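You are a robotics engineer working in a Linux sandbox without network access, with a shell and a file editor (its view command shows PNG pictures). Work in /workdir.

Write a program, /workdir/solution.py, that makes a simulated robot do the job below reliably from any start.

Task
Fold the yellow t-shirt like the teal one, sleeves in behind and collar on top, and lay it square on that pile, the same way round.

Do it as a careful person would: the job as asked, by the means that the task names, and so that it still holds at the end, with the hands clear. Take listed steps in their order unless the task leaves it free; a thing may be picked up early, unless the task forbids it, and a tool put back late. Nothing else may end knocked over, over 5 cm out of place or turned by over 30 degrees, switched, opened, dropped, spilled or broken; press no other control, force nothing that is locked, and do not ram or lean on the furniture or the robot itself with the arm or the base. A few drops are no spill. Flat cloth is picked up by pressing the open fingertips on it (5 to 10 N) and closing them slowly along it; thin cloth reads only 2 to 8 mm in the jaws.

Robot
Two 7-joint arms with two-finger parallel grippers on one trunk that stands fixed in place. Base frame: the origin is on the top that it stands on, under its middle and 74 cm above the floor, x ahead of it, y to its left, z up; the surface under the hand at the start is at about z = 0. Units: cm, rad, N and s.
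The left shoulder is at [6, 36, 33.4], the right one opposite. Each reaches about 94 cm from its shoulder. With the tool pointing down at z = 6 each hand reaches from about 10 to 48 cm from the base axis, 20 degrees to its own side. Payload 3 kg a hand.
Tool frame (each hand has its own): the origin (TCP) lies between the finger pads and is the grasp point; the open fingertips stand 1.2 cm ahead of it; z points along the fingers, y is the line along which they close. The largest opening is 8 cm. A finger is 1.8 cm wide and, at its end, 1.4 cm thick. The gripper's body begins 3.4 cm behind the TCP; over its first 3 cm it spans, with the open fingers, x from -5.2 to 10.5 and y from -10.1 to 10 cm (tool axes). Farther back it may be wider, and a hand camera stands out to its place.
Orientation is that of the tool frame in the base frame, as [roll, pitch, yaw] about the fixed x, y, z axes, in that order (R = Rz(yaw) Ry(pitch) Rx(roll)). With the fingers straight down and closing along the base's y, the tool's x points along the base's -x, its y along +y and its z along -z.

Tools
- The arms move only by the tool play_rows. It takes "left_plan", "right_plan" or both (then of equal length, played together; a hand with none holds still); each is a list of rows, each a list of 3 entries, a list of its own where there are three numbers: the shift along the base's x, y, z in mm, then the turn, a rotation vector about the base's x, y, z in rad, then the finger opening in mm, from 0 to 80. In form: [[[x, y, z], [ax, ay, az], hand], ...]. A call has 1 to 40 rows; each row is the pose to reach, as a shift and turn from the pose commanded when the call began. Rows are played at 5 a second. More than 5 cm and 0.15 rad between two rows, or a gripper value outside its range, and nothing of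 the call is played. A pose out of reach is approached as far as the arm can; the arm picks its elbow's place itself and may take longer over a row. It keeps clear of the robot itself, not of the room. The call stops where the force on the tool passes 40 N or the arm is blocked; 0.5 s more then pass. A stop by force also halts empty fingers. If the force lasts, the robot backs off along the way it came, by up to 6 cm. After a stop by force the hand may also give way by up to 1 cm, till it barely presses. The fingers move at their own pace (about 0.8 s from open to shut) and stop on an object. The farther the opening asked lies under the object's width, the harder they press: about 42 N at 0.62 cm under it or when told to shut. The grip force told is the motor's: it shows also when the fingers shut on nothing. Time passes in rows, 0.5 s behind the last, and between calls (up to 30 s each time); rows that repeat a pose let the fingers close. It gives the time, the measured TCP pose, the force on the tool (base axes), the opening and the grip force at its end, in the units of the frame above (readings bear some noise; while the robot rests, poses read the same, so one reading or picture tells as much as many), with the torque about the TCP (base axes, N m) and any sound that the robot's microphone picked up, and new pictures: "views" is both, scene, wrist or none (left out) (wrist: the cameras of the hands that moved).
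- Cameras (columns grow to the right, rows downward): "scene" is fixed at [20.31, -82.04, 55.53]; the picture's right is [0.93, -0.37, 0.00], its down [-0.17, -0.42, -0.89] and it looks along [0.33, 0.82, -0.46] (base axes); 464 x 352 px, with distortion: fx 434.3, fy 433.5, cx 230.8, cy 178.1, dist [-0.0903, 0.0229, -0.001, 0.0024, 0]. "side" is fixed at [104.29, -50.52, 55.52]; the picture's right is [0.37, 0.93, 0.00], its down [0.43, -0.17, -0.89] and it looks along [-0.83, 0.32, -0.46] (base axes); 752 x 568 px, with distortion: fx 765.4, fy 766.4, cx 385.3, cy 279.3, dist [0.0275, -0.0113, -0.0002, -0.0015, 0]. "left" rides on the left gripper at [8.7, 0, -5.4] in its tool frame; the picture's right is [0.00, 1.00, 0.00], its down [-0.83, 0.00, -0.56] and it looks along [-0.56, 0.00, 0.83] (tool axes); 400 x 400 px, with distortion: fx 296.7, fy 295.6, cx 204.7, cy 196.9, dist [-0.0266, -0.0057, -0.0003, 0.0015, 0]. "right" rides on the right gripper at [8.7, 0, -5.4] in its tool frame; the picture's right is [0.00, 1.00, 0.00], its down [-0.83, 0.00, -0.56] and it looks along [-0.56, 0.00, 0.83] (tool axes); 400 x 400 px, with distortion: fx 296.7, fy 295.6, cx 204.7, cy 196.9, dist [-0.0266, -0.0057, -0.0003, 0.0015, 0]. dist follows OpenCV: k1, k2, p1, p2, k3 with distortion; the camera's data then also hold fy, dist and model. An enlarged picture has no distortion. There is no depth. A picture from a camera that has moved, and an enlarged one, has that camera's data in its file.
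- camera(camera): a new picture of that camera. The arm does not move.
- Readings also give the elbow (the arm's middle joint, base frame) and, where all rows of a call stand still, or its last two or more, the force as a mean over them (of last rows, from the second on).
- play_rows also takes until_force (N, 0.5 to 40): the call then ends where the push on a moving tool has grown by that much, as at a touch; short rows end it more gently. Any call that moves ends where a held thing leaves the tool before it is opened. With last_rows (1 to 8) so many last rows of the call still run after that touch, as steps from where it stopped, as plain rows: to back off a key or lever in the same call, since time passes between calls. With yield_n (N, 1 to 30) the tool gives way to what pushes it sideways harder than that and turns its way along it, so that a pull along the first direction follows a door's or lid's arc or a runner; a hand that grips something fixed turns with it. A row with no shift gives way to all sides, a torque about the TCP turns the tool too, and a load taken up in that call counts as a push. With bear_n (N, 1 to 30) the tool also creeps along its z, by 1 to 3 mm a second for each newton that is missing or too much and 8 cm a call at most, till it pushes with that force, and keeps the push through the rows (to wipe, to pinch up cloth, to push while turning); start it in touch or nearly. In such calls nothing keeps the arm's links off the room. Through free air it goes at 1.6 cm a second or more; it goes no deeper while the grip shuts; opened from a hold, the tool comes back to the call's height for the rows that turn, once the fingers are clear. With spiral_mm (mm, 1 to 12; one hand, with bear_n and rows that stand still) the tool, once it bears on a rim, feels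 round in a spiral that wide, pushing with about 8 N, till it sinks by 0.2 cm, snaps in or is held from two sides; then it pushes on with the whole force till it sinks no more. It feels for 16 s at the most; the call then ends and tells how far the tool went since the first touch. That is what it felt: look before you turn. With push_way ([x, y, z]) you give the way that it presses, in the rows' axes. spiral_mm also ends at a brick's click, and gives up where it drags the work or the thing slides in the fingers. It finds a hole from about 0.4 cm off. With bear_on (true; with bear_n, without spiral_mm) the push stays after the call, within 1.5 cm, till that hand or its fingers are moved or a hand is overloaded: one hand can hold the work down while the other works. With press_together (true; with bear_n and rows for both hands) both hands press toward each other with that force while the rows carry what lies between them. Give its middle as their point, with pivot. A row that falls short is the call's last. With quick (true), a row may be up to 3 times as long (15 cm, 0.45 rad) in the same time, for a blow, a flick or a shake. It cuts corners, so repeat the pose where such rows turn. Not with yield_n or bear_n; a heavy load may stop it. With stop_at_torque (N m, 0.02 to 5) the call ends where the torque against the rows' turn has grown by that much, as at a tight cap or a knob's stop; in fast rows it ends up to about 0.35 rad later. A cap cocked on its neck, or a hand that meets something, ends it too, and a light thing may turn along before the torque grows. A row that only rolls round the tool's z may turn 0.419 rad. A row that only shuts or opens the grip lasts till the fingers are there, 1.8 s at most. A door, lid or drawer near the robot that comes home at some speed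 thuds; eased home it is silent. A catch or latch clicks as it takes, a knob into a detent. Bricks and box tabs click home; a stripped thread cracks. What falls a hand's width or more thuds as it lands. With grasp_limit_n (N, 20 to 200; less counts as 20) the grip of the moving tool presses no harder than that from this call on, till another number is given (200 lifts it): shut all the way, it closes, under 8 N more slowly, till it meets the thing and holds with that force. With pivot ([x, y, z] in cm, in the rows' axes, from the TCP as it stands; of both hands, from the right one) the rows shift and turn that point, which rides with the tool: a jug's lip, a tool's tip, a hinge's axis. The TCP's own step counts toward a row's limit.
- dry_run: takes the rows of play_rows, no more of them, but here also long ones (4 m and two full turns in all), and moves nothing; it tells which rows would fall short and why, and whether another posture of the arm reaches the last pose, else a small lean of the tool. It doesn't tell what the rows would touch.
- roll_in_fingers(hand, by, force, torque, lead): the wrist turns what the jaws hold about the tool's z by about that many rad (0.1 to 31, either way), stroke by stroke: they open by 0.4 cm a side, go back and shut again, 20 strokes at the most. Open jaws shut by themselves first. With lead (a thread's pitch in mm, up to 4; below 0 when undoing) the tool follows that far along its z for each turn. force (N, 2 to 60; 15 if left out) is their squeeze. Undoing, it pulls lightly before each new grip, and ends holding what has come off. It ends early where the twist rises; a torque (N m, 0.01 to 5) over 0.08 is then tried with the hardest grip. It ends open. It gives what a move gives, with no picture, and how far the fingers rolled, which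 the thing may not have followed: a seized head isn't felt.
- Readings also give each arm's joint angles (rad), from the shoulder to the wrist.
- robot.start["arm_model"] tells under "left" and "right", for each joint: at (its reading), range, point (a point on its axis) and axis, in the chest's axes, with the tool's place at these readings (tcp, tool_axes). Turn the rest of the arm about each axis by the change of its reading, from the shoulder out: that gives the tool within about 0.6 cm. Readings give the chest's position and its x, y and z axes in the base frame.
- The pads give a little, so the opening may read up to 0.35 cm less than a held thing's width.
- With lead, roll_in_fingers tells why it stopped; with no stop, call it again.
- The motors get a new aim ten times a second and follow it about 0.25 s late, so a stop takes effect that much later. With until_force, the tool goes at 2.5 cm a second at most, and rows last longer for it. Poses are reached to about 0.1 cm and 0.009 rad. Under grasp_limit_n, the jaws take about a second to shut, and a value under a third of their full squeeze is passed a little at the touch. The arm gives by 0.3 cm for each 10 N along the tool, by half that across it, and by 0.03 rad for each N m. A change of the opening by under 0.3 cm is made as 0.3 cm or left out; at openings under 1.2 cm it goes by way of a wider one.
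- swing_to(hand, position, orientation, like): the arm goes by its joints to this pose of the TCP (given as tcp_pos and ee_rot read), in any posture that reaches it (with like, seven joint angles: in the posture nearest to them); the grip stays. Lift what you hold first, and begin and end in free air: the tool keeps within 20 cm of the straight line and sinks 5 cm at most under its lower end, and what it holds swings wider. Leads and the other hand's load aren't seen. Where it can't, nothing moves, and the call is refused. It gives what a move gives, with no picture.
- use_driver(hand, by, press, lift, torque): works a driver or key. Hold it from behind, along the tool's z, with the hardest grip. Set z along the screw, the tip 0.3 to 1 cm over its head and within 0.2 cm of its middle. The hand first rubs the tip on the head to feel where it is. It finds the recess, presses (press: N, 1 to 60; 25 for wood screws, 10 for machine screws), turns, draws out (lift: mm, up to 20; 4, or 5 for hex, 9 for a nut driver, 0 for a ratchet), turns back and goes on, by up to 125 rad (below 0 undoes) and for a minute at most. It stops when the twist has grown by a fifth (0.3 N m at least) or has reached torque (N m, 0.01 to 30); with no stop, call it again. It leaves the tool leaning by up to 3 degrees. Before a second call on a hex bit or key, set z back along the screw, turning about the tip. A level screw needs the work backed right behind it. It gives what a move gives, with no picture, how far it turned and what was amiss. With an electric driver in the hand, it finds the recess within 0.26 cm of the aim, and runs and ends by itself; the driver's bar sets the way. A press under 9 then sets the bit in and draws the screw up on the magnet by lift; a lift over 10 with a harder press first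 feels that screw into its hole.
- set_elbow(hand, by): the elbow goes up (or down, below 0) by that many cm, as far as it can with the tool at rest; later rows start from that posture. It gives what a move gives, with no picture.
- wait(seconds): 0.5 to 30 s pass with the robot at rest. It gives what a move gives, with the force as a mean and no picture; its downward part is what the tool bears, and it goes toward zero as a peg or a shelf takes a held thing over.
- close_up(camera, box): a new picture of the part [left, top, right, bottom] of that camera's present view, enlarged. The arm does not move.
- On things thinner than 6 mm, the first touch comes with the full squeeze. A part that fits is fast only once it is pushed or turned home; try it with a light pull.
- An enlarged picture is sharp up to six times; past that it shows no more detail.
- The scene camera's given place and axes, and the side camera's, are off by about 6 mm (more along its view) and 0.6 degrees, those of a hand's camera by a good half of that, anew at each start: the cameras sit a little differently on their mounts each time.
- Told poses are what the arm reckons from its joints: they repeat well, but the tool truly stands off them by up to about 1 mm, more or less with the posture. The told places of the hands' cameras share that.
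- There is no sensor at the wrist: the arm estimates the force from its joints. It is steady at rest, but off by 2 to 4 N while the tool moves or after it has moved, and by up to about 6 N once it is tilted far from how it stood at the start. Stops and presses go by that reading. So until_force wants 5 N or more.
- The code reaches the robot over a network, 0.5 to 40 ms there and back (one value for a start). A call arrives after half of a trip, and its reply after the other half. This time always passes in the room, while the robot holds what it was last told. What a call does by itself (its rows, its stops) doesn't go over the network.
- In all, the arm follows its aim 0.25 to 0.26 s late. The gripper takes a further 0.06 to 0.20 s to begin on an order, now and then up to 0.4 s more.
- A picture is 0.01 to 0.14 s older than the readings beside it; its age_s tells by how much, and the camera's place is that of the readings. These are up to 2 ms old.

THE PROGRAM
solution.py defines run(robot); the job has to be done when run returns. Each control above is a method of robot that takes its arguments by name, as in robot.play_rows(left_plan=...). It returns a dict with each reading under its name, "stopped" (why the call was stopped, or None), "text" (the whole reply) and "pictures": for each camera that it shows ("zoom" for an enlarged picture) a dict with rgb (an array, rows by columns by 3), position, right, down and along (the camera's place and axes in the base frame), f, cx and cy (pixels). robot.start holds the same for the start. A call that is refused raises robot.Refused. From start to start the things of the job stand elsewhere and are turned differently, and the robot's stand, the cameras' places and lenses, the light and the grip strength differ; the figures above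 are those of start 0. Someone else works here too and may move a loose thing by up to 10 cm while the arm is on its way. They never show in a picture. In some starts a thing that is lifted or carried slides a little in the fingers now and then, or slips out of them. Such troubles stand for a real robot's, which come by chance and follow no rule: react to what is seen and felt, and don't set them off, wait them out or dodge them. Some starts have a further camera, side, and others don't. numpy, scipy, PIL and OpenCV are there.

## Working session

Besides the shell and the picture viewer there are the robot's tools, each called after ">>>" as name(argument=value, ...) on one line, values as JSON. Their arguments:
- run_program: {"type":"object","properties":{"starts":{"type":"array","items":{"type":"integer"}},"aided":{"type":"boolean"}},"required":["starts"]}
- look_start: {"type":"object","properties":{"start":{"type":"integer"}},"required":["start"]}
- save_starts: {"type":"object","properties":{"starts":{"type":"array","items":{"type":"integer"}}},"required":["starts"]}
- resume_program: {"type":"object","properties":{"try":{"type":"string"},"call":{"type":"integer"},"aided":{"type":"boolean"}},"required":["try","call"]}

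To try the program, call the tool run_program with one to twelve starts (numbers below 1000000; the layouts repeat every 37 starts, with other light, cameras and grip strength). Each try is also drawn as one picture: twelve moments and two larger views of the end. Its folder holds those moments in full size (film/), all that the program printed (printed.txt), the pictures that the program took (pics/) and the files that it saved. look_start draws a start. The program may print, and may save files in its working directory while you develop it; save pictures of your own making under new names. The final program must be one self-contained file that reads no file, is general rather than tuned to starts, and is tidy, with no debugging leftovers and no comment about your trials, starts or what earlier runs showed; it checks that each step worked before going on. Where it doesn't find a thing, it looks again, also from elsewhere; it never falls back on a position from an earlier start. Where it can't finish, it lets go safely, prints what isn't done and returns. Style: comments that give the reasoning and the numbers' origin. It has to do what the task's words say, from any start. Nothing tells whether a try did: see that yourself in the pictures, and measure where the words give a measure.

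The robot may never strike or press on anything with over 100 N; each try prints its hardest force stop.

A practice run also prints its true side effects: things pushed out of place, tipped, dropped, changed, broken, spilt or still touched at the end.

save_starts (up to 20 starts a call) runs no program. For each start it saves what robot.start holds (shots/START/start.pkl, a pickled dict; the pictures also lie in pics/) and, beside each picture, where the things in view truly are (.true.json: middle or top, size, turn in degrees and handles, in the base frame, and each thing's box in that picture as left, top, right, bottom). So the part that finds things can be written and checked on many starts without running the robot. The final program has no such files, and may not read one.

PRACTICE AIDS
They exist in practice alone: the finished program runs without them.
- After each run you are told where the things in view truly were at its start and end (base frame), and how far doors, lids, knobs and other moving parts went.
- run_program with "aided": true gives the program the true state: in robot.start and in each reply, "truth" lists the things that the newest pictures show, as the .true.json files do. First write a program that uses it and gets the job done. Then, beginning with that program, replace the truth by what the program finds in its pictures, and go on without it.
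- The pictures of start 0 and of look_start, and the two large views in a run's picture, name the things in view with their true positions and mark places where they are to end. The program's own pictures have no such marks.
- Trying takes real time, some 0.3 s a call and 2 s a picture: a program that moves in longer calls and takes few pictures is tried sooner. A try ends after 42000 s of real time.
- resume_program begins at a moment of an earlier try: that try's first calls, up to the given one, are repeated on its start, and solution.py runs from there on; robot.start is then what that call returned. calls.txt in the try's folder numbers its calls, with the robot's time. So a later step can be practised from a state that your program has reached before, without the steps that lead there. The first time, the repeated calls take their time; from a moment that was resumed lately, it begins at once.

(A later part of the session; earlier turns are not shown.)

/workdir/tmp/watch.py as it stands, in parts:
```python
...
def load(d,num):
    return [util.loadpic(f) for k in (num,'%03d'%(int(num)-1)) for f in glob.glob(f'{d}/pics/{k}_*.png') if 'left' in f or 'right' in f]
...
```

```bash
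cd /workdir && cat tmp/mock.py tmp/t10.py tmp/watch.py tmp/data.py tmp/t30.py tmp/lg.py tmp/util.py tmp/mont.py
```

```text
import sys,os,pickle,time,numpy as np,cv2
from scipy.spatial.transform import Rotation as R
sys.path.insert(0,'/workdir')
L=pickle.load(open('/workdir/tmp/layouts.pkl','rb')); L[25].update(ways=L[26]['ways'],edges=L[26]['edges'])
class Refused(Exception): pass
class Mock:
    Refused=Refused
    def __init__(s,n,sol):
        s.sol=sol; d=pickle.load(open(f'/workdir/shots/{n%37}/start.pkl','rb')); s.l=L[n%37]; s.t=0; s.cam=d['pictures']['left']
        s.e=s.l['edges'].copy()
        if n%37==21: s.e[2]=5
        elif s.l['pile'][1]<0: s.e[1]=120-s.e[3]
        else: s.e[2]=120-s.e[0]
        s.p={h:np.array(d[h+'_tcp_pos']) for h in('left','right')}; s.r={h:R.from_euler('xyz',d[h+'_ee_rot']) for h in s.p}; s.w={h:8.0 for h in s.p}
        s.y=dict(s.l['heap']); s.poly=np.array(s.y['corners'])[:,:2]; s.start=dict(d,truth=s.truth()); s.pinches=0
    def truth(s): return [s.y,dict(name='folded teal t-shirt',centre=[*s.l['pile'],3.1],yaw=np.degrees(s.l['collar'])-90)]
    def pic(s,h,box=None):
        M=s.r[h].as_matrix(); c=dict(position=s.p[h]+M@[8.7,0,-5.4],right=M@[0,1,0],down=M@[-.829,0,-.56],along=M@[-.56,0,.829],f=296.7,cx=200,cy=200)
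        if box is not None:
            k=400/(box[2]-box[0]); c.update(f=c['f']*k,cx=(200-box[0])*k,cy=(200-box[1])*k)
        v,u=np.indices((400,400)); d=c['along']+((u-c['cx'])/c['f'])[...,None]*c['right']+((v-c['cy'])/c['f'])[...,None]*c['down']
        P=(c['position']+d*(-c['position'][2]/np.minimum(d[...,2:],-1e-3)))[...,:2]
        im=np.zeros((400,400,3),np.uint8); im[:]=(120,100,80); im[(P@s.l['ways'].T<s.e).all(-1)]=(90,120,95)
        def fill(poly,z,col):
            Q=(c['position']+d*((z-c['position'][2])/np.minimum(d[...,2:],-1e-3)))[...,:2]
            m=np.zeros((1600,1600),np.uint8); cv2.fillPoly(m,[np.int32(np.round((np.array(poly)+80)*10))],1)
            q=((Q+80)*10).astype(np.float32); im[cv2.remap(m,q[...,0],q[...,1],cv2.INTER_NEAREST)>0]=col
        a=s.l['collar']; ax=np.array([[np.cos(a),np.sin(a)],[-np.sin(a),np.cos(a)]])
        fill(s.l['pile']+s.sol.mirrored(s.sol.PILE_OUTLINE)[:,::-1]@ax,4,(40,120,125)); fill(s.poly,0.3,(190,160,50))
        if getattr(s,'red',None) is not None: fill(s.red,0.3,(200,40,30))
        return dict(c,rgb=im)
    def reply(s,cams=()):
        o=dict(time_s=s.t,stopped=None,text='',pictures={h:s.pic(h) for h in cams},truth=s.truth())
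        for h in s.p: o.update({h+'_tcp_pos':s.p[h].round(2).tolist(),h+'_ee_rot':s.r[h].as_euler('xyz').tolist(),h+'_width':s.w[h],h+'_force':[0,0,0],h+'_elbow':[0,0,0]})
        return o
    def dry_run(s,**k): return dict(text='every row is in reach')
    def camera(s,camera): return s.reply([camera]) if camera in s.p else dict(s.reply(),pictures={camera:None})
    def close_up(s,camera,box): return dict(s.reply(),pictures=dict(zoom=s.pic(camera,box)))
    def wait(s,seconds): s.t+=seconds; return s.reply()
    def play_rows(s,views=None,**k):
        hs=[h for h in s.p if h+'_plan' in k]; opened=[]
        for h in hs:
            rows=k[h+'_plan']; assert 1<=len(rows)<=40
            last=(np.zeros(3),R.identity())
            for a,b,g in rows:
                a=np.array(a)/10; b=R.from_rotvec(b); assert 0<=g<=80
                assert np.linalg.norm(a-last[0])<=5*(3 if k.get('quick') else 1) and (b*last[1].inv()).magnitude()<=0.15*(3 if k.get('quick') else 1),('row',a-last[0],(b*last[1].inv()).magnitude())
                last=(a,b)
            if s.w[h]<1 and g>10: opened.append(s.p[h].copy())
            s.p[h]=s.p[h]+a; s.r[h]=b*s.r[h]; s.w[h]=max(g/10,0.4)
            if 'bear_n' in k: s.p[h][2]=1.5
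        s.t+=len(rows)*0.2+0.5+(2.5 if 'bear_n' in k else 0)
        if opened: s.released(opened)
        return s.reply(hs if views in('wrist','both') else ())
    def released(s,pts): pass
def go(n,cls=Mock):
    d=f'/workdir/tmp/mock/x_start{n}'; os.makedirs(d,exist_ok=True); os.chdir(d)
    if os.path.exists('log.txt'): os.remove('log.txt')
    sys.modules.pop('solution',None); import solution
    m=cls(n,solution); t=time.time(); solution.run(m); print(n,'sim',round(m.t),'cpu',round(time.time()-t,1))
def stack():
    fr=sys._getframe(1); names={}
    while fr: names.setdefault(fr.f_code.co_name,fr.f_locals); fr=fr.f_back
    return names
class Flat(Mock):
    """puts a plausible outline on the table after each release"""
    n=0
    def reply(s,cams=()):
        names=stack()
        if cams and 'watch' in names and names['watch']['tag']=='cone':
            s.poly=names['hang_out']['frame']([(-5,0),(5,2),(4,30),(-4,30)])
        return super().reply(cams)
    def released(s,pts):
        names=stack(); S=s.sol; H=S.HALF_OUTLINE; s.red=None
        red=[(-2,-12),(2,-12),(2,-16),(-2,-16)]
        if 'spread' in names:
            f=names['spread']['frame']; s.n+=1
            if s.two and s.n==1: s.poly=f([(-16,-27),(16,-27),(16,-14),(23,1),(-23,1),(-16,-14)])
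            else:
                F=S.Frame(f([0,-37]),f.angle+np.pi); s.poly=F(S.mirrored(H)); s.red=F(red) if s.up else None
        elif 'lay_on_side' in names:
            F=names['lay_on_side']['berth']; s.poly=F(np.r_[H*[-1,1],[(9.45,-43),(9.45,-2.2)],H[4::-1]])
        elif 'fold_far_side' in names:
            half=np.r_[H[:5],[(9.45,-2.2),(9.45,-43)]]; s.poly=names['fold_far_side']['frame'](S.mirrored(half))
        elif 'fold_in_half' in names:
            f=names['fold_in_half']['frame']; s.poly=S.Frame(f([0,-33]),f.angle+np.pi)(S.mirrored(S.PILE_OUTLINE))
if __name__=='__main__':
    for n in sys.argv[1:]:
        Flat.two=int(n)%2==0; Flat.up=int(n)%3>0; go(int(n),Flat)
import sys,pickle,time
exec(''.join(open(f'dev/{n}.py').read() for n in ('a_core','b_arms','c_plan','d_shirt','e_see')))
L=pickle.load(open('tmp/layouts.pkl','rb'))
L[25].update(ways=L[26]['ways'],edges=L[26]['edges'])
def room_of(s):
    l=L[s]; e=l['edges'].copy()
    if s==21: e[2]=5
    elif l['pile'][1]<0: e[1]=120-e[3]
    else: e[2]=120-e[0]
    return Room(l['ways'],e,l['pile'],l['collar'])
px=lambda p:np.int32(np.c_[(55-p[:,1])*3,(85-p[:,0])*3])
def draw(room,rs,lab):
    g=np.stack(np.meshgrid(np.arange(85,-15,-1/3),np.arange(55,-70,-1/3),indexing='ij'),-1)
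    im=np.zeros((*g.shape[:2],3),np.uint8); im[room.inside_edge(g)>0]=(80,120,80); im[room.off_pile(g)<0]=(160,160,0); im[room.off_robot(g)<0]=230
    for r,c in zip(rs,[(0,255,255),(0,100,255),(255,0,255)]):
        f,h,lay=r[2:5]
        for t,hh in ((lay.a,h),(lay.b,OTHER[h])):
            cv2.polylines(im,[px(f(t))],False,c,1); cv2.putText(im,hh[0].upper(),tuple(px(f(t))[-1]),0,0.5,c,2)
        for p,m in lay.bare:
            for q in px(f(p)): cv2.circle(im,tuple(q),2,c,-1)
    cv2.putText(im,lab+' '+' '.join(f'{r[0]:.2f}' for r in rs),(5,15),0,0.5,(255,255,255)); return im
if __name__=='__main__':
    ims=[]
    for s in map(int,sys.argv[1:]):
        room=room_of(s); t=time.time()
        D=(3,9,15)
        R=[places(room,[cone_lay(0)],['left' if L[s]['heap']['centre'][1]>0 else 'right']),
           places(room,[wide_lay(d) for d in D]),
           places(room,[deep_lay(d) for d in D]),
           places(room,[side_lay(d) for d in (3,8,12)],count=40)]
        print(s,round(time.time()-t,1),[np.round([r[0][0],*r[0][5]],1).tolist()+[round(r[0][4].cost/.06)] if r else None for r in R])
        for k,r in enumerate(R):
            way=lambda x:(x[2].axes[0 if k==3 else 1]@direction(x[2](x[4].bare[0][0].mean(0))-[0,0]))>0
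            ims.append(draw(room,r[:1]+[x for x in r if way(x)!=way(r[0])][:1],str(s)))
    cv2.imwrite('tmp/a.png',np.vstack([np.hstack(ims[i:i+4]) for i in range(0,len(ims),4)]))
import sys,glob,os,re,ast,numpy as np,cv2
sys.path.insert(0,'/workdir/dev'); sys.path.insert(0,'/workdir/tmp')
from a_core import *
import util
def entries(d,pat):
    out=[];last=None
    for l in open(d+'/log.txt'):
        m=re.match(r'(.*) PICS (\d+)',l)
        if m and re.search(pat,m.group(1)): last=[m.group(1),m.group(2),None]; out.append(last)
        elif m: last=None
        m=re.match(r'(.*) TRUTH (\[\[.*\]\]) neck (\[.*?\])',l)
        if m and last: last[2]=ast.literal_eval(m.group(2))+[ast.literal_eval(m.group(3))]
    keep=[]
    for e in out:
        if keep and e[2] and keep[-1][2] and abs(np.array(e[2])-keep[-1][2]).max()<1.0 and e[0]==keep[-1][0]: continue
        keep.append(e)
    return keep
def view(a,c,half,n,z=0.5):
    res=2*half/n; g=(np.arange(n)*res-half)
    P=np.array(c)+(-g)[:,None,None]*unit(0.)+g[None,:,None]*unit(-np.pi/2)
    u,v=project(a,np.dstack([P,np.full((n,n),z)])); im=cv2.remap(a['rgb'],u,v,cv2.INTER_CUBIC)
    ok=im.sum(-1)>0
    return np.ascontiguousarray(np.clip(im*(170/np.percentile(im[ok],85)),0,255).astype(np.uint8))
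def load(d,num):
    return [util.loadpic(f) for k in (num,'%03d'%(int(num)-1)) for f in glob.glob(f'{d}/pics/{k}_*.png') if 'left' in f or 'right' in f]
if __name__=='__main__':
    pat,cols,n=sys.argv[1],int(sys.argv[2]),int(sys.argv[3]); half=float(os.environ.get('HALF',32))
    ims=[]
    for d in sys.argv[4:]:
        for tag,num,tr in entries(d,pat):
            for a in load(d,num)[:1]:
                z=5.5 if 'END' in tag else 0.5
                g=Grid((35,-5),60,0.5); m=largest(g.sample(a,is_yellow(a['rgb']),z)>0.5); p=g.xy[m]; c=(p.max(0)+p.min(0))/2 if len(p) else np.array((35,0))
                im=view(a,c,half,n,z); cv2.putText(im,d.split('_start')[1]+' '+num+' '+tag.split()[-1],(4,14),0,0.5,(255,255,255))
                for name,q in zip(('H2','H1','S1','S2','N'),tr or []):
                    u,v=int((half-(q[1]-c[1]))*n/2/half),int((half-(q[0]-c[0]))*n/2/half)
                    col=(255,0,255) if q[2]<4 and q[2]>-1 else (0,255,255)
                    cv2.circle(im,(u,v),2,col,-1); cv2.putText(im,name,(u+3,v-3),0,0.35,col)
                ims.append(im)
    ims+=[np.zeros_like(ims[0])]*(-len(ims)%cols)
    cv2.imwrite('/workdir/tmp/a.png',np.vstack([np.hstack(ims[i:i+cols]) for i in range(0,len(ims),cols)])[:,:,::-1])
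import sys,glob,os,re,pickle,numpy as np
sys.path.insert(0,'/workdir/tmp'); import watch,util
def looks(runs,pat='LOOK'):
    out=[]
    for d in sorted(glob.glob(f'/workdir/runs/{runs}_start*')):
        if not os.path.exists(d+'/log.txt'): continue
        for tag,num,tr in watch.entries(d,pat):
            pics=[util.loadpic(f) for f in sorted(glob.glob(f'{d}/pics/{num}_*.png')) if 'left' in f or 'right' in f]
            out.append(dict(name=d.split('/')[-1].replace('_start','.')+'/'+num,tag=tag.split()[-1],pics=pics,truth=None if tr is None else np.array(tr)))
    return out
import sys,os; sys.path.insert(0,'/workdir'); sys.path.insert(0,'/workdir/tmp'); os.chdir('/workdir/tmp')
from solution import *
import data
for e in data.looks('012'):
    t=e['truth']
    if e['tag'] not in('open','side') or t[4,2]<-1: continue
    s=Shape(e['pics'],t[:,:2].mean(0))
    o=[]
    for k,(m,c) in enumerate(collars(s)[:3]):
        d=length(c([0,-1.4])-t[4,:2])
        if k and d>2.5 and m>0.35: continue
        sd=[]
        for sign in(1,-1):
            f=Frame(c.origin,c.angle,sign)
            sh=rms(s.inside(f(SHOULDER_EDGE))-np.median(s.inside(f(COLLAR))))
            own,miss=fit(s,SLEEVE_EDGE,f)
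            sd.append(f'{sh:.2f}/{rms(miss):.2f}/{length(own([16,-11])-f([16,-11])):.1f}/{abs(own.angle-f.angle):.2f}')
        o.append(f"{'*' if d<2.5 else ' '}{m:.2f} "+' '.join(sd))
    print(e['name'][4:],e['tag'],round(s.area),' | '.join(o))
import sys,re
for f in sys.argv[1:]:
    print('==',f)
    for l in open(f+'/log.txt'):
        l=l.rstrip()
        l=re.sub(r' real=\d+','',l); l=re.sub(r', -?0\.0, -?0\.0\]',']',l); l=re.sub(r' F\[[^\]]*\]','',l); l=l.replace(', ',',').replace("{'views': 'wrist'}",'').replace("{'views': 'both'}",'').replace("{'bear_n': 7,'push_way': [0,0,-1]}",'BEAR'); l=re.sub(r'<[^>]*>','',l); l=l.replace('np.float64','')
        print(l[:230])
import pickle, json, numpy as np, cv2
def project(cam,P):
    P=np.asarray(P,float)
    d=P-np.asarray(cam['position'])
    z=d@np.asarray(cam['along']); x=d@np.asarray(cam['right'])/z; y=d@np.asarray(cam['down'])/z
    k=cam.get('dist')
    r2=x*x+y*y
    if k is not None:
        s=1+k[0]*r2+k[1]*r2*r2+k[4]*r2**3
        x,y=x*s+2*k[2]*x*y+k[3]*(r2+2*x*x), y*s+k[2]*(r2+2*y*y)+2*k[3]*x*y
    u=cam['f']*x+cam['cx']; v=cam.get('fy',cam['f'])*y+cam['cy']
    bad=(z<=1)|(r2>1.5)
    return np.where(bad,-1e4,u),np.where(bad,-1e4,v)
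def top(cam,x0=-60,x1=100,y0=-90,y1=90,res=0.25,z=0):
    xs=np.arange(x1,x0,-res); ys=np.arange(y1,y0,-res)
    X,Y=np.meshgrid(xs,ys,indexing='ij')
    u,v=project(cam,np.stack([X,Y,np.full_like(X,z)],-1))
    return cv2.remap(cam['rgb'],u.astype(np.float32),v.astype(np.float32),cv2.INTER_LINEAR)
def loadpic(p):
    c=json.load(open(p[:-4]+'.json')); c['rgb']=cv2.imread(p)[:,:,::-1].copy(); return c
import sys,cv2,numpy as np
def mont(files,out,cols=4,h=400):
    ims=[]
    for f in files:
        im=cv2.imread(f)
        if im is None: continue
        s=h/im.shape[0]; im=cv2.resize(im,(int(im.shape[1]*s),h),interpolation=cv2.INTER_AREA if s<1 else cv2.INTER_CUBIC)
        p=f.split('/'); lab=(p[1].split('_',1)[-1].replace('start','s')+' ' if len(p)>2 else '')+p[-1][:-4]
        cv2.putText(im,lab,(4,14),0,0.45,(0,0,0),3); cv2.putText(im,lab,(4,14),0,0.45,(255,255,255),1); ims.append(im)
    rows=[np.hstack(ims[i:i+cols]) for i in range(0,len(ims),cols)]
    W=max(r.shape[1] for r in rows)
    cv2.imwrite(out,np.vstack([np.pad(r,((0,0),(0,W-r.shape[1]),(0,0))) for r in rows]))
if __name__=='__main__': mont(sys.argv[3:],'/workdir/tmp/a.png',int(sys.argv[1]),int(sys.argv[2]))
```

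```bash
cd /workdir && python tmp/watch.py 'LOOK|END' 7 270 runs/012_start0 runs/012_start21 runs/012_start12 runs/012_start4 && ls runs/012_start0 runs/012_start0/film
```

```text
runs/012_start0:
calls.txt
film
film.png
log.txt
pics
printed.txt
solution.py

runs/012_start0/film:
00_0s.png
01_20s.png
02_32s.png
03_52s.png
04_65s.png
05_87s.png
06_104s.png
07_130s.png
08_150s.png
09_181s.png
10_190s.png
11_198s.png
```

View /workdir/tmp/a.png

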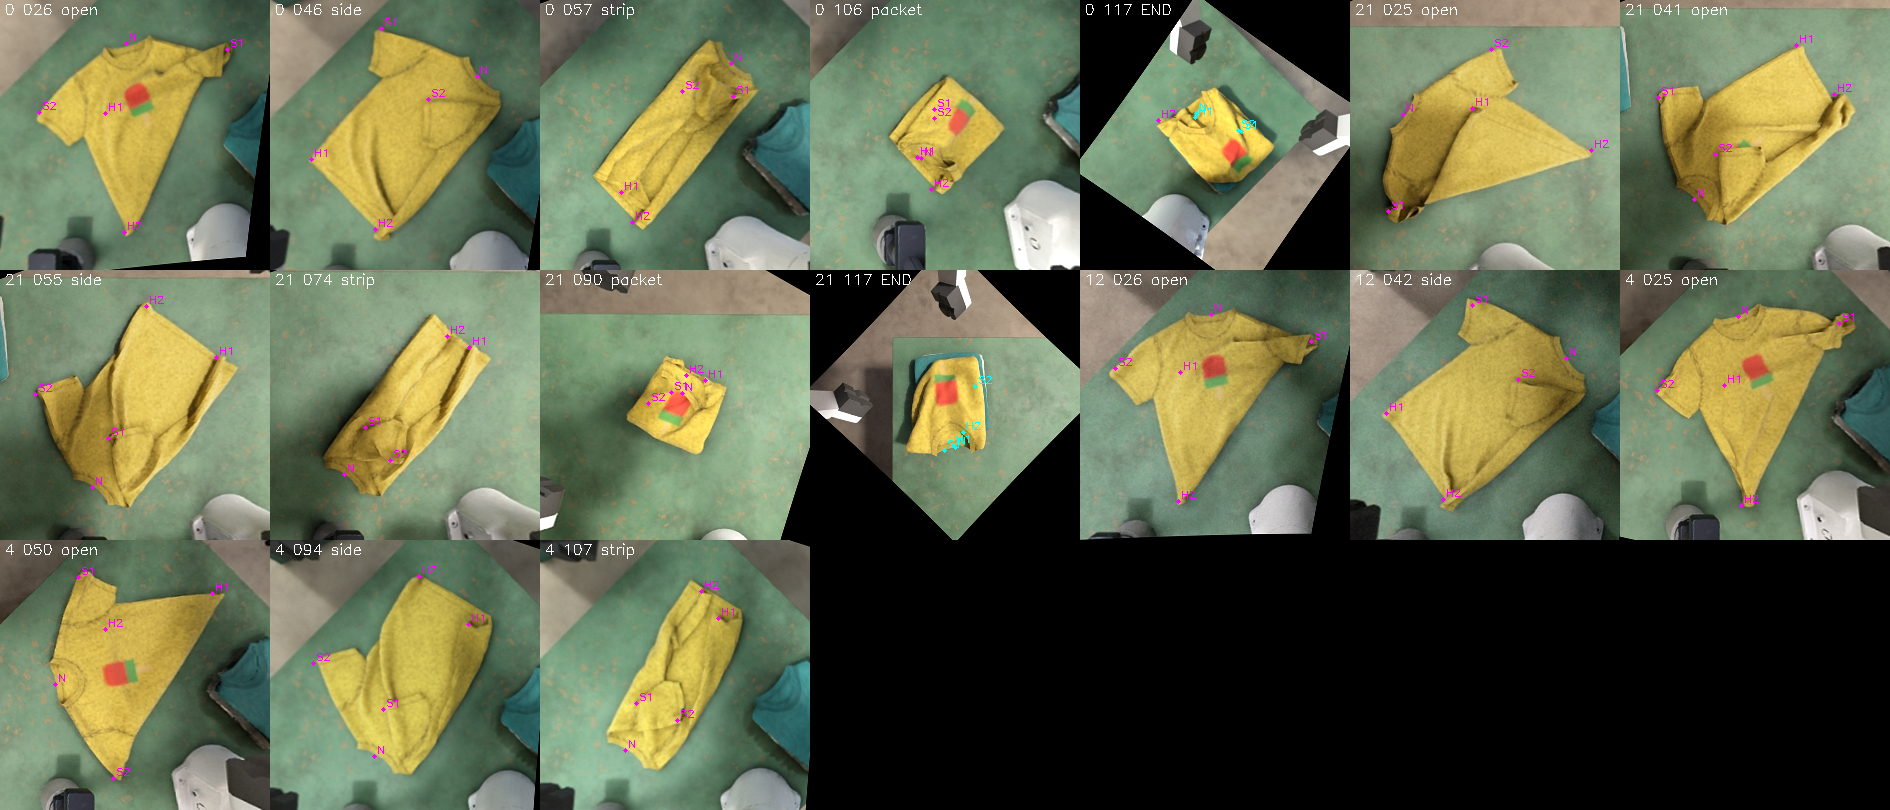

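```bash
cd /workdir && which gcc cc g++ clang; python -c "import numba" ; python -c "import mujoco"; sed -i "s/exec(''.join(open(f'dev\/{n}.py').read() for n in ('a_core','b_arms','c_plan','d_shirt','e_see')))/exec(''.join(open(f'dev\/{n}.py').read() for n in ('a_core','b_arms','c_plan','d_shirt','e_see')))/" tmp/t10.py && time python tmp/t10.py 2 13 8 1 && python - <<'E'
import pickle,numpy as np
L=pickle.load(open('/workdir/tmp/layouts.pkl','rb'))
for k in range(37):
    l=L[k]; print(k,np.round(l['pile'],0),round(np.degrees(l['collar'])),l['edges'],round(np.degrees(np.arctan2(l['ways'][0][1],l['ways'][0][0]))),np.round(l['heap']['centre'][:2]))
print(L[0]['heap'])
E
```

```text
2 6.4 [[0.3, 0.0, 0], [4.2, 1.0, 0.3, 0.9, 0], [1.5, 0.5, 0.3, 0], [3.8, 0.7, 0.9, 1.4, 0]]
13 6.4 [[0.2, 0.1, 0], [3.1, 0.5, 0.2, 0.6, 0], [1.3, 0.6, 0.4, 0], [2.7, 0.6, 0.5, 0.9, 0]]
8 5.3 [[0.2, 0.0, 0], [2.3, 0.6, 0.2, 0.7, 0], [1.2, 0.6, 0.3, 0], [3.1, 0.6, 0.4, 1.0, 0]]
1 5.4 [[0.1, 0.1, 0], [1.6, 0.5, 0.2, 0.3, 0], [1.1, 0.4, 0.2, 0], [2.6, 0.3, 0.4, 1.4, 0]]
0 [ 27. -48.] 43 [40. 39. 29. 77.] 45 [ 47. -24.]
1 [50. 17.] 143 [68. 28. 51. 39.] 44 [28. 32.]
2 [44. 11.] 133 [58. 29. 63. 40.] 45 [25. 31.]
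3 [ 34. -52.] 42 [40. 42. 30. 78.] 45 [ 50. -28.]
4 [ 26. -46.] 46 [40. 52. 30. 68.] 44 [ 38. -17.]
5 [58. 30.] 140 [83. 35. 42. 34.] 44 [33. 48.]
6 [58. 32.] 138 [82. 34. 33. 34.] 45 [32. 49.]
7 [ 29. -46.] 49 [39. 42. 30. 78.] 46 [ 46. -27.]
8 [47. 14.] 141 [68. 30. 52. 38.] 44 [28. 37.]
9 [ 32. -51.] 44 [39. 46. 30. 77.] 45 [ 45. -25.]
10 [52. 27.] 145 [82. 35. 39. 34.] 45 [36. 50.]
11 [ 26. -44.] 44 [39. 52. 30. 68.] 46 [ 44. -23.]
12 [ 28. -55.] 45 [35. 17. 35. 83.] 45 [ 50. -33.]
13 [46. 11.] 139 [62. 32. 58. 40.] 45 [30. 35.]
14 [ 29. -48.] 48 [40. 48. 30. 68.] 45 [ 44. -20.]
15 [ 31. -57.] 53 [34. 28. 35. 83.] 45 [ 47. -35.]
16 [48. 17.] 136 [68. 28. 47. 40.] 45 [28. 34.]
17 [ 26. -44.] 48 [40. 53. 29. 68.] 45 [ 42. -19.]
18 [ 26. -44.] 47 [39. 50. 29. 68.] 45 [ 40. -17.]
19 [ 27. -46.] 45 [40. 52. 28. 68.] 45 [ 45. -22.]
20 [ 26. -46.] 45 [39. 42. 30. 77.] 45 [ 50. -26.]
21 [48. 27.] 184 [65. 45.  1. 73.] 0 [22. 14.]
22 [ 27. -46.] 47 [40. 50. 29. 68.] 45 [ 47. -27.]
23 [49. 18.] 142 [68. 29. 16. 40.] 45 [33. 35.]
24 [ 27. -48.] 49 [40. 17. 28. 68.] 44 [ 40. -19.]
25 [ 35. -52.] 50 [117.   0.  13.  69.] 28 [ 49. -32.]
26 [ 34. -54.] 45 [39. 40. 28. 78.] 46 [ 50. -27.]
27 [ 28. -49.] 47 [40. 35. 28. 78.] 44 [ 48. -25.]
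28 [ 29. -49.] 52 [41. 39. 28. 77.] 45 [ 46. -24.]
29 [ 29. -47.] 53 [38. 39. 31. 78.] 46 [ 48. -29.]
30 [ 24. -51.] 43 [35. 41. 32. 72.] 44 [ 40. -28.]
31 [ 24. -49.] 51 [35. 45. 33. 75.] 45 [ 37. -24.]
32 [ 28. -47.] 41 [40. 15. 31. 68.] 45 [ 46. -26.]
33 [ 29. -47.] 51 [40. 41. 30. 78.] 46 [ 46. -25.]
34 [44. 18.] 139 [68. 33. 48. 34.] 45 [27. 39.]
35 [ 23. -51.] 47 [34. 45. 34. 73.] 46 [ 39. -28.]
36 [ 26. -45.] 48 [39. 28. 31. 69.] 46 [ 38. -21.]
{'name': 'yellow t-shirt', 'centre': [46.7, -24.5, 2.8], 'corners': [[51.3, -34.8, 1.1], [59.2, -22.5, 0.7], [41.9, -15.8, 3.8], [34.9, -22.6, 1.3]], 'top_z': 7.3, 'own_corners': [[40.4, -26.3, 0.2], [47.5, -32.2, 0.2], [51.5, -32.9, 0.1], [38.7, -19.8, 0.1]], 'lies_open': 0.21, 'neck': [56.3, -21.0, 0.2], 'box': [-4, -11, 96, 157]}which: no gcc in (/usr/local/sbin:/usr/local/bin:/usr/sbin:/usr/bin:/sbin:/bin)
which: no cc in (/usr/local/sbin:/usr/local/bin:/usr/sbin:/usr/bin:/sbin:/bin)
which: no g++ in (/usr/local/sbin:/usr/local/bin:/usr/sbin:/usr/bin:/sbin:/bin)
which: no clang in (/usr/local/sbin:/usr/local/bin:/usr/sbin:/usr/bin:/sbin:/bin)
Traceback (most recent call last):
  File "<string>", line 1, in <module>
    import numba
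ModuleNotFoundError: No module named 'numba'

real	0m25.144s
user	0m34.292s
sys	0m1.960s
```

View /workdir/tmp/a.png

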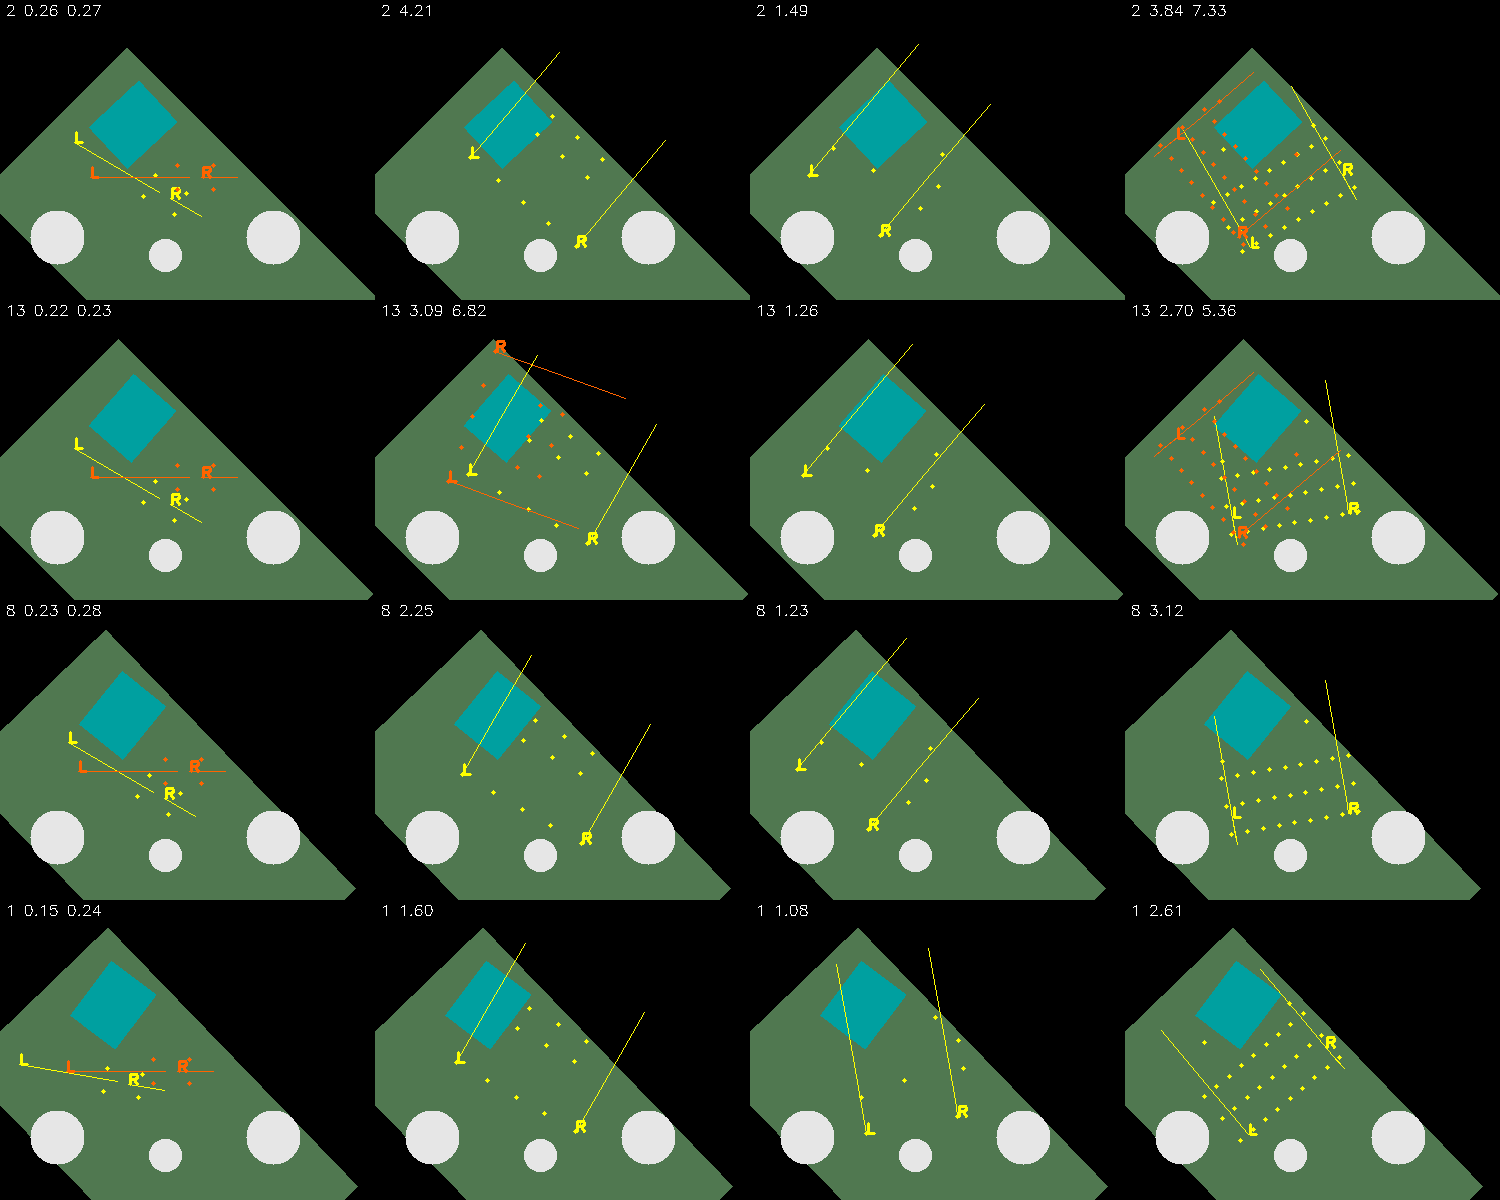

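```bash
cd /workdir && ls runs/012_start0/pics/*.png | tail -22; ls runs/012_start21/pics/*.png | tail -16; python tmp/lg.py runs/012_start0 | tail -42; cat runs/012_start0/calls.txt | sed -n '44,62p' | cut -c1-150
```

```text
runs/012_start0/pics/088_right.png
runs/012_start0/pics/090_left.png
runs/012_start0/pics/090_right.png
runs/012_start0/pics/096_left.png
runs/012_start0/pics/096_right.png
runs/012_start0/pics/098_left.png
runs/012_start0/pics/098_right.png
runs/012_start0/pics/106_left.png
runs/012_start0/pics/106_right.png
runs/012_start0/pics/108_left.png
runs/012_start0/pics/108_right.png
runs/012_start0/pics/112_left.png
runs/012_start0/pics/112_right.png
runs/012_start0/pics/112_scene.png
runs/012_start0/pics/113_left.png
runs/012_start0/pics/113_right.png
runs/012_start0/pics/113_scene.png
runs/012_start0/pics/114_left.png
runs/012_start0/pics/114_right.png
runs/012_start0/pics/114_scene.png
runs/012_start0/pics/117_right.png
runs/012_start0/pics/118_scene.png
runs/012_start21/pics/102_right.png
runs/012_start21/pics/105_left.png
runs/012_start21/pics/105_right.png
runs/012_start21/pics/107_left.png
runs/012_start21/pics/107_right.png
runs/012_start21/pics/111_left.png
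runs/012_start21/pics/111_right.png
runs/012_start21/pics/111_scene.png
runs/012_start21/pics/113_left.png
runs/012_start21/pics/113_right.png
runs/012_start21/pics/113_scene.png
runs/012_start21/pics/114_left.png
runs/012_start21/pics/114_right.png
runs/012_start21/pics/114_scene.png
runs/012_start21/pics/117_left.png
runs/012_start21/pics/118_scene.png
area 744 red 0
strip 0.1 widths [18.1,18.1,18.1,18.3,18.3,18.1,17.9,17.7,17.6,17.6,17.4,17.3,17.3,17.3,17.3,17.1] middle -0.1 bottom [-42.6,-42.6,-42.7,-42.9,-43.1,-43.3,-43.6,-43.8,-44.4]
HALF cost 0.64 ok
m39 t=145.4 rows=13 l:[53.8,-26.6,12.1,-2.4,-0.2,-0.2] w3.63 e9 r:[42.7,-36.7,12.0,0.7,-0.2,-0.2] w3.63 e0
   still [0. 0.]
   still [0. 0.]
m40 t=147.3 rows=5 l:[53.9,-26.5,2.0,-2.4,-0.2,-0.2] w3.63 e8 r:[42.8,-36.6,2.2,0.7,-0.2,-0.2] w3.63 e6
m41 t=149.8 rows=4 l:[54.0,-26.5,1.5,-2.4,-0.2,-0.2] w0.36 e7 r:[42.7,-36.7,1.8,0.7,-0.2,-0.2] w0.0 e6 BEAR
SETBACK a pinch caught nothing
m42 t=153.3 rows=4 l:[53.9,-26.5,13.1,-2.4,-0.2,-0.2] w3.48 e10 r:[42.7,-36.7,13.4,0.7,-0.2,-0.2] w3.51 e1
m43 t=157.2 rows=13 l:[32.0,6.8,50.3,-1.5] w7.98 e20 r:[32.2,-31.8,48.5,1.5,-0.0,-0.3] w8.01 e11
LOOK strip PICS 096
LOOK strip TRUTH [[12.6,-9.9,0.8],[19.7,-7.1,1.0],[41.4,-33.3,2.1],[43.6,-21.3,1.4]] neck [49.7,-32.7,0.2] open 0.5 top 3.2
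area 745 red 0
strip 0.12 widths [18.1,18.3,18.3,18.3,18.1,18.1,18.1,17.8,17.7,17.6,17.4,17.4,17.4,17.3,17.1,17.0] middle 0.0 bottom [-42.1,-42.1,-42.3,-42.4,-42.6,-42.9,-43.1,-43.5,-44.0]
HALF cost 0.66 ok
m44 t=161.5 rows=13 l:[54.0,-26.6,12.0,-2.4,-0.2,-0.2] w3.63 e9 r:[42.8,-36.6,12.1,0.7,-0.2,-0.2] w3.57 e0
   still [0. 0.]
   still [0. 0.]
m45 t=163.8 rows=5 l:[54.1,-26.5,3.1,-2.4,-0.2,-0.2] w3.63 ERR1.0 e9 r:[42.8,-36.7,2.1,0.7,-0.2,-0.2] w3.57 e6
     | left hand out of reach,approached as far as the arm can: row 5 (row 5: the arm would meet the other arm; short by 1.0 cm and 0.0 rad)
m46 t=166.3 rows=4 l:[54.0,-26.7,2.2,-2.4,-0.2,-0.2] w0.18 e8 r:[43.0,-36.7,1.8,0.7,-0.2,-0.2] w0.24 e6 BEAR
m47 t=170.9 rows=19 l:[22.9,-0.4,3.4,-2.1,-0.1,-0.2] w0.18 e32 r:[14.7,-13.2,3.4,1.0,-0.2,-0.3] w0.24 e6
m48 t=172.8 rows=4 l:[22.8,-0.3,13.4,-2.1,-0.1,-0.2] w3.6 e30 r:[14.8,-13.3,13.5,1.0,-0.2,-0.2] w3.63 e11
m49 t=175.3 rows=10 l:[26.9,11.3,50.0,-1.6,0.0,0.1] w7.95 e24 r:[26.6,-27.1,48.8,1.7,0.0,-0.2] w8.01 e29
LOOK packet PICS 106
LOOK packet TRUTH [[11.4,-9.4,1.3],[18.8,-5.9,0.9],[30.2,-10.1,0.9],[28.2,-9.9,2.5]] neck [18.6,-6.9,1.4] open 0.26 top 4.6
area 378 red 502
packet [(0.25),(0.26),(0.63),(0.67)] [19.1 21.8] widths [18.4,18.6,18.6,18.8,18.8,18.8]
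TRANSFER cost 0.65 ok
m50 t=179.0 rows=10 l:[32.1,48.0,42.0,-0.8] w7.95 e41 r:[31.2,-17.9,12.0,0.8,-0.2,-0.2] w3.99 e19
   still [0.02 0.  ]
m51 t=181.3 rows=5 r:[31.3,-18.1,2.6,0.8,-0.2,-0.2] w3.99 e20
m52 t=183.4 rows=4 r:[31.3,-18.0,2.4,0.8,-0.2,-0.2] w0.39 e20 BEAR
transfer ('right',(-1.6),-0.3,-1.6) variant (40,1.3,6)
m53 t=186.6 rows=10 l:[31.9,48.1,42.0,-0.8] w7.95 e41 r:[24.0,-11.2,28.9,0.8,-0.2,-0.2] w0.39 e21
m54 t=190.3 rows=15 l:[31.9,48.0,42.0,-0.8] w7.95 e41 r:[39.5,-35.8,28.6,-0.8,-0.2,0.2] w0.36 e26
m55 t=194.9 rows=17 l:[32.0,48.1,42.0,-0.8] w7.95 e41 r:[20.6,-54.1,7.0,-0.8,-0.2,0.2] w0.36 e11
m56 t=196.5 rows=3 r:[20.6,-54.0,13.5,-0.8,-0.2,0.2] w3.96 e18
m57 t=198.2 rows=6 r:[30.3,-49.8,32.7,-0.6,-0.5,0.3] w7.98 e15
WATCH END PICS 117
WATCH END TRUTH [[31.9,-33.4,3.7],[32.6,-42.2,5.6],[29.3,-53.0,5.0],[29.6,-52.4,6.0]] neck [33.6,-42.3,5.3] open 0.24 top 8.7
44 107.2 s dry_run
45 107.3 s dry_run
46 107.3 s dry_run
47 115.6 s play_rows
48 117.9 s play_rows
49 120.2 s play_rows
50 122.9 s play_rows
51 122.9 s dry_run
52 126.0 s play_rows
53 126.4 s dry_run
54 130.2 s play_rows
55 132.2 s play_rows
56 134.3 s play_rows
57 137.0 s play_rows
58 137.0 s dry_run
59 140.1 s play_rows
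60 140.6 s dry_run
61 140.6 s dry_run
62 140.6 s dry_run
```

```bash
cd /workdir && P=runs/012_start0/pics; Q=runs/012_start21/pics; python tmp/mont.py 4 380 $P/108_right.png $P/112_scene.png $P/112_right.png $P/113_scene.png $P/114_scene.png $P/114_right.png $P/118_scene.png $P/117_right.png $Q/111_scene.png $Q/113_scene.png $Q/114_scene.png $Q/117_left.png
```

```text
(no output)
```

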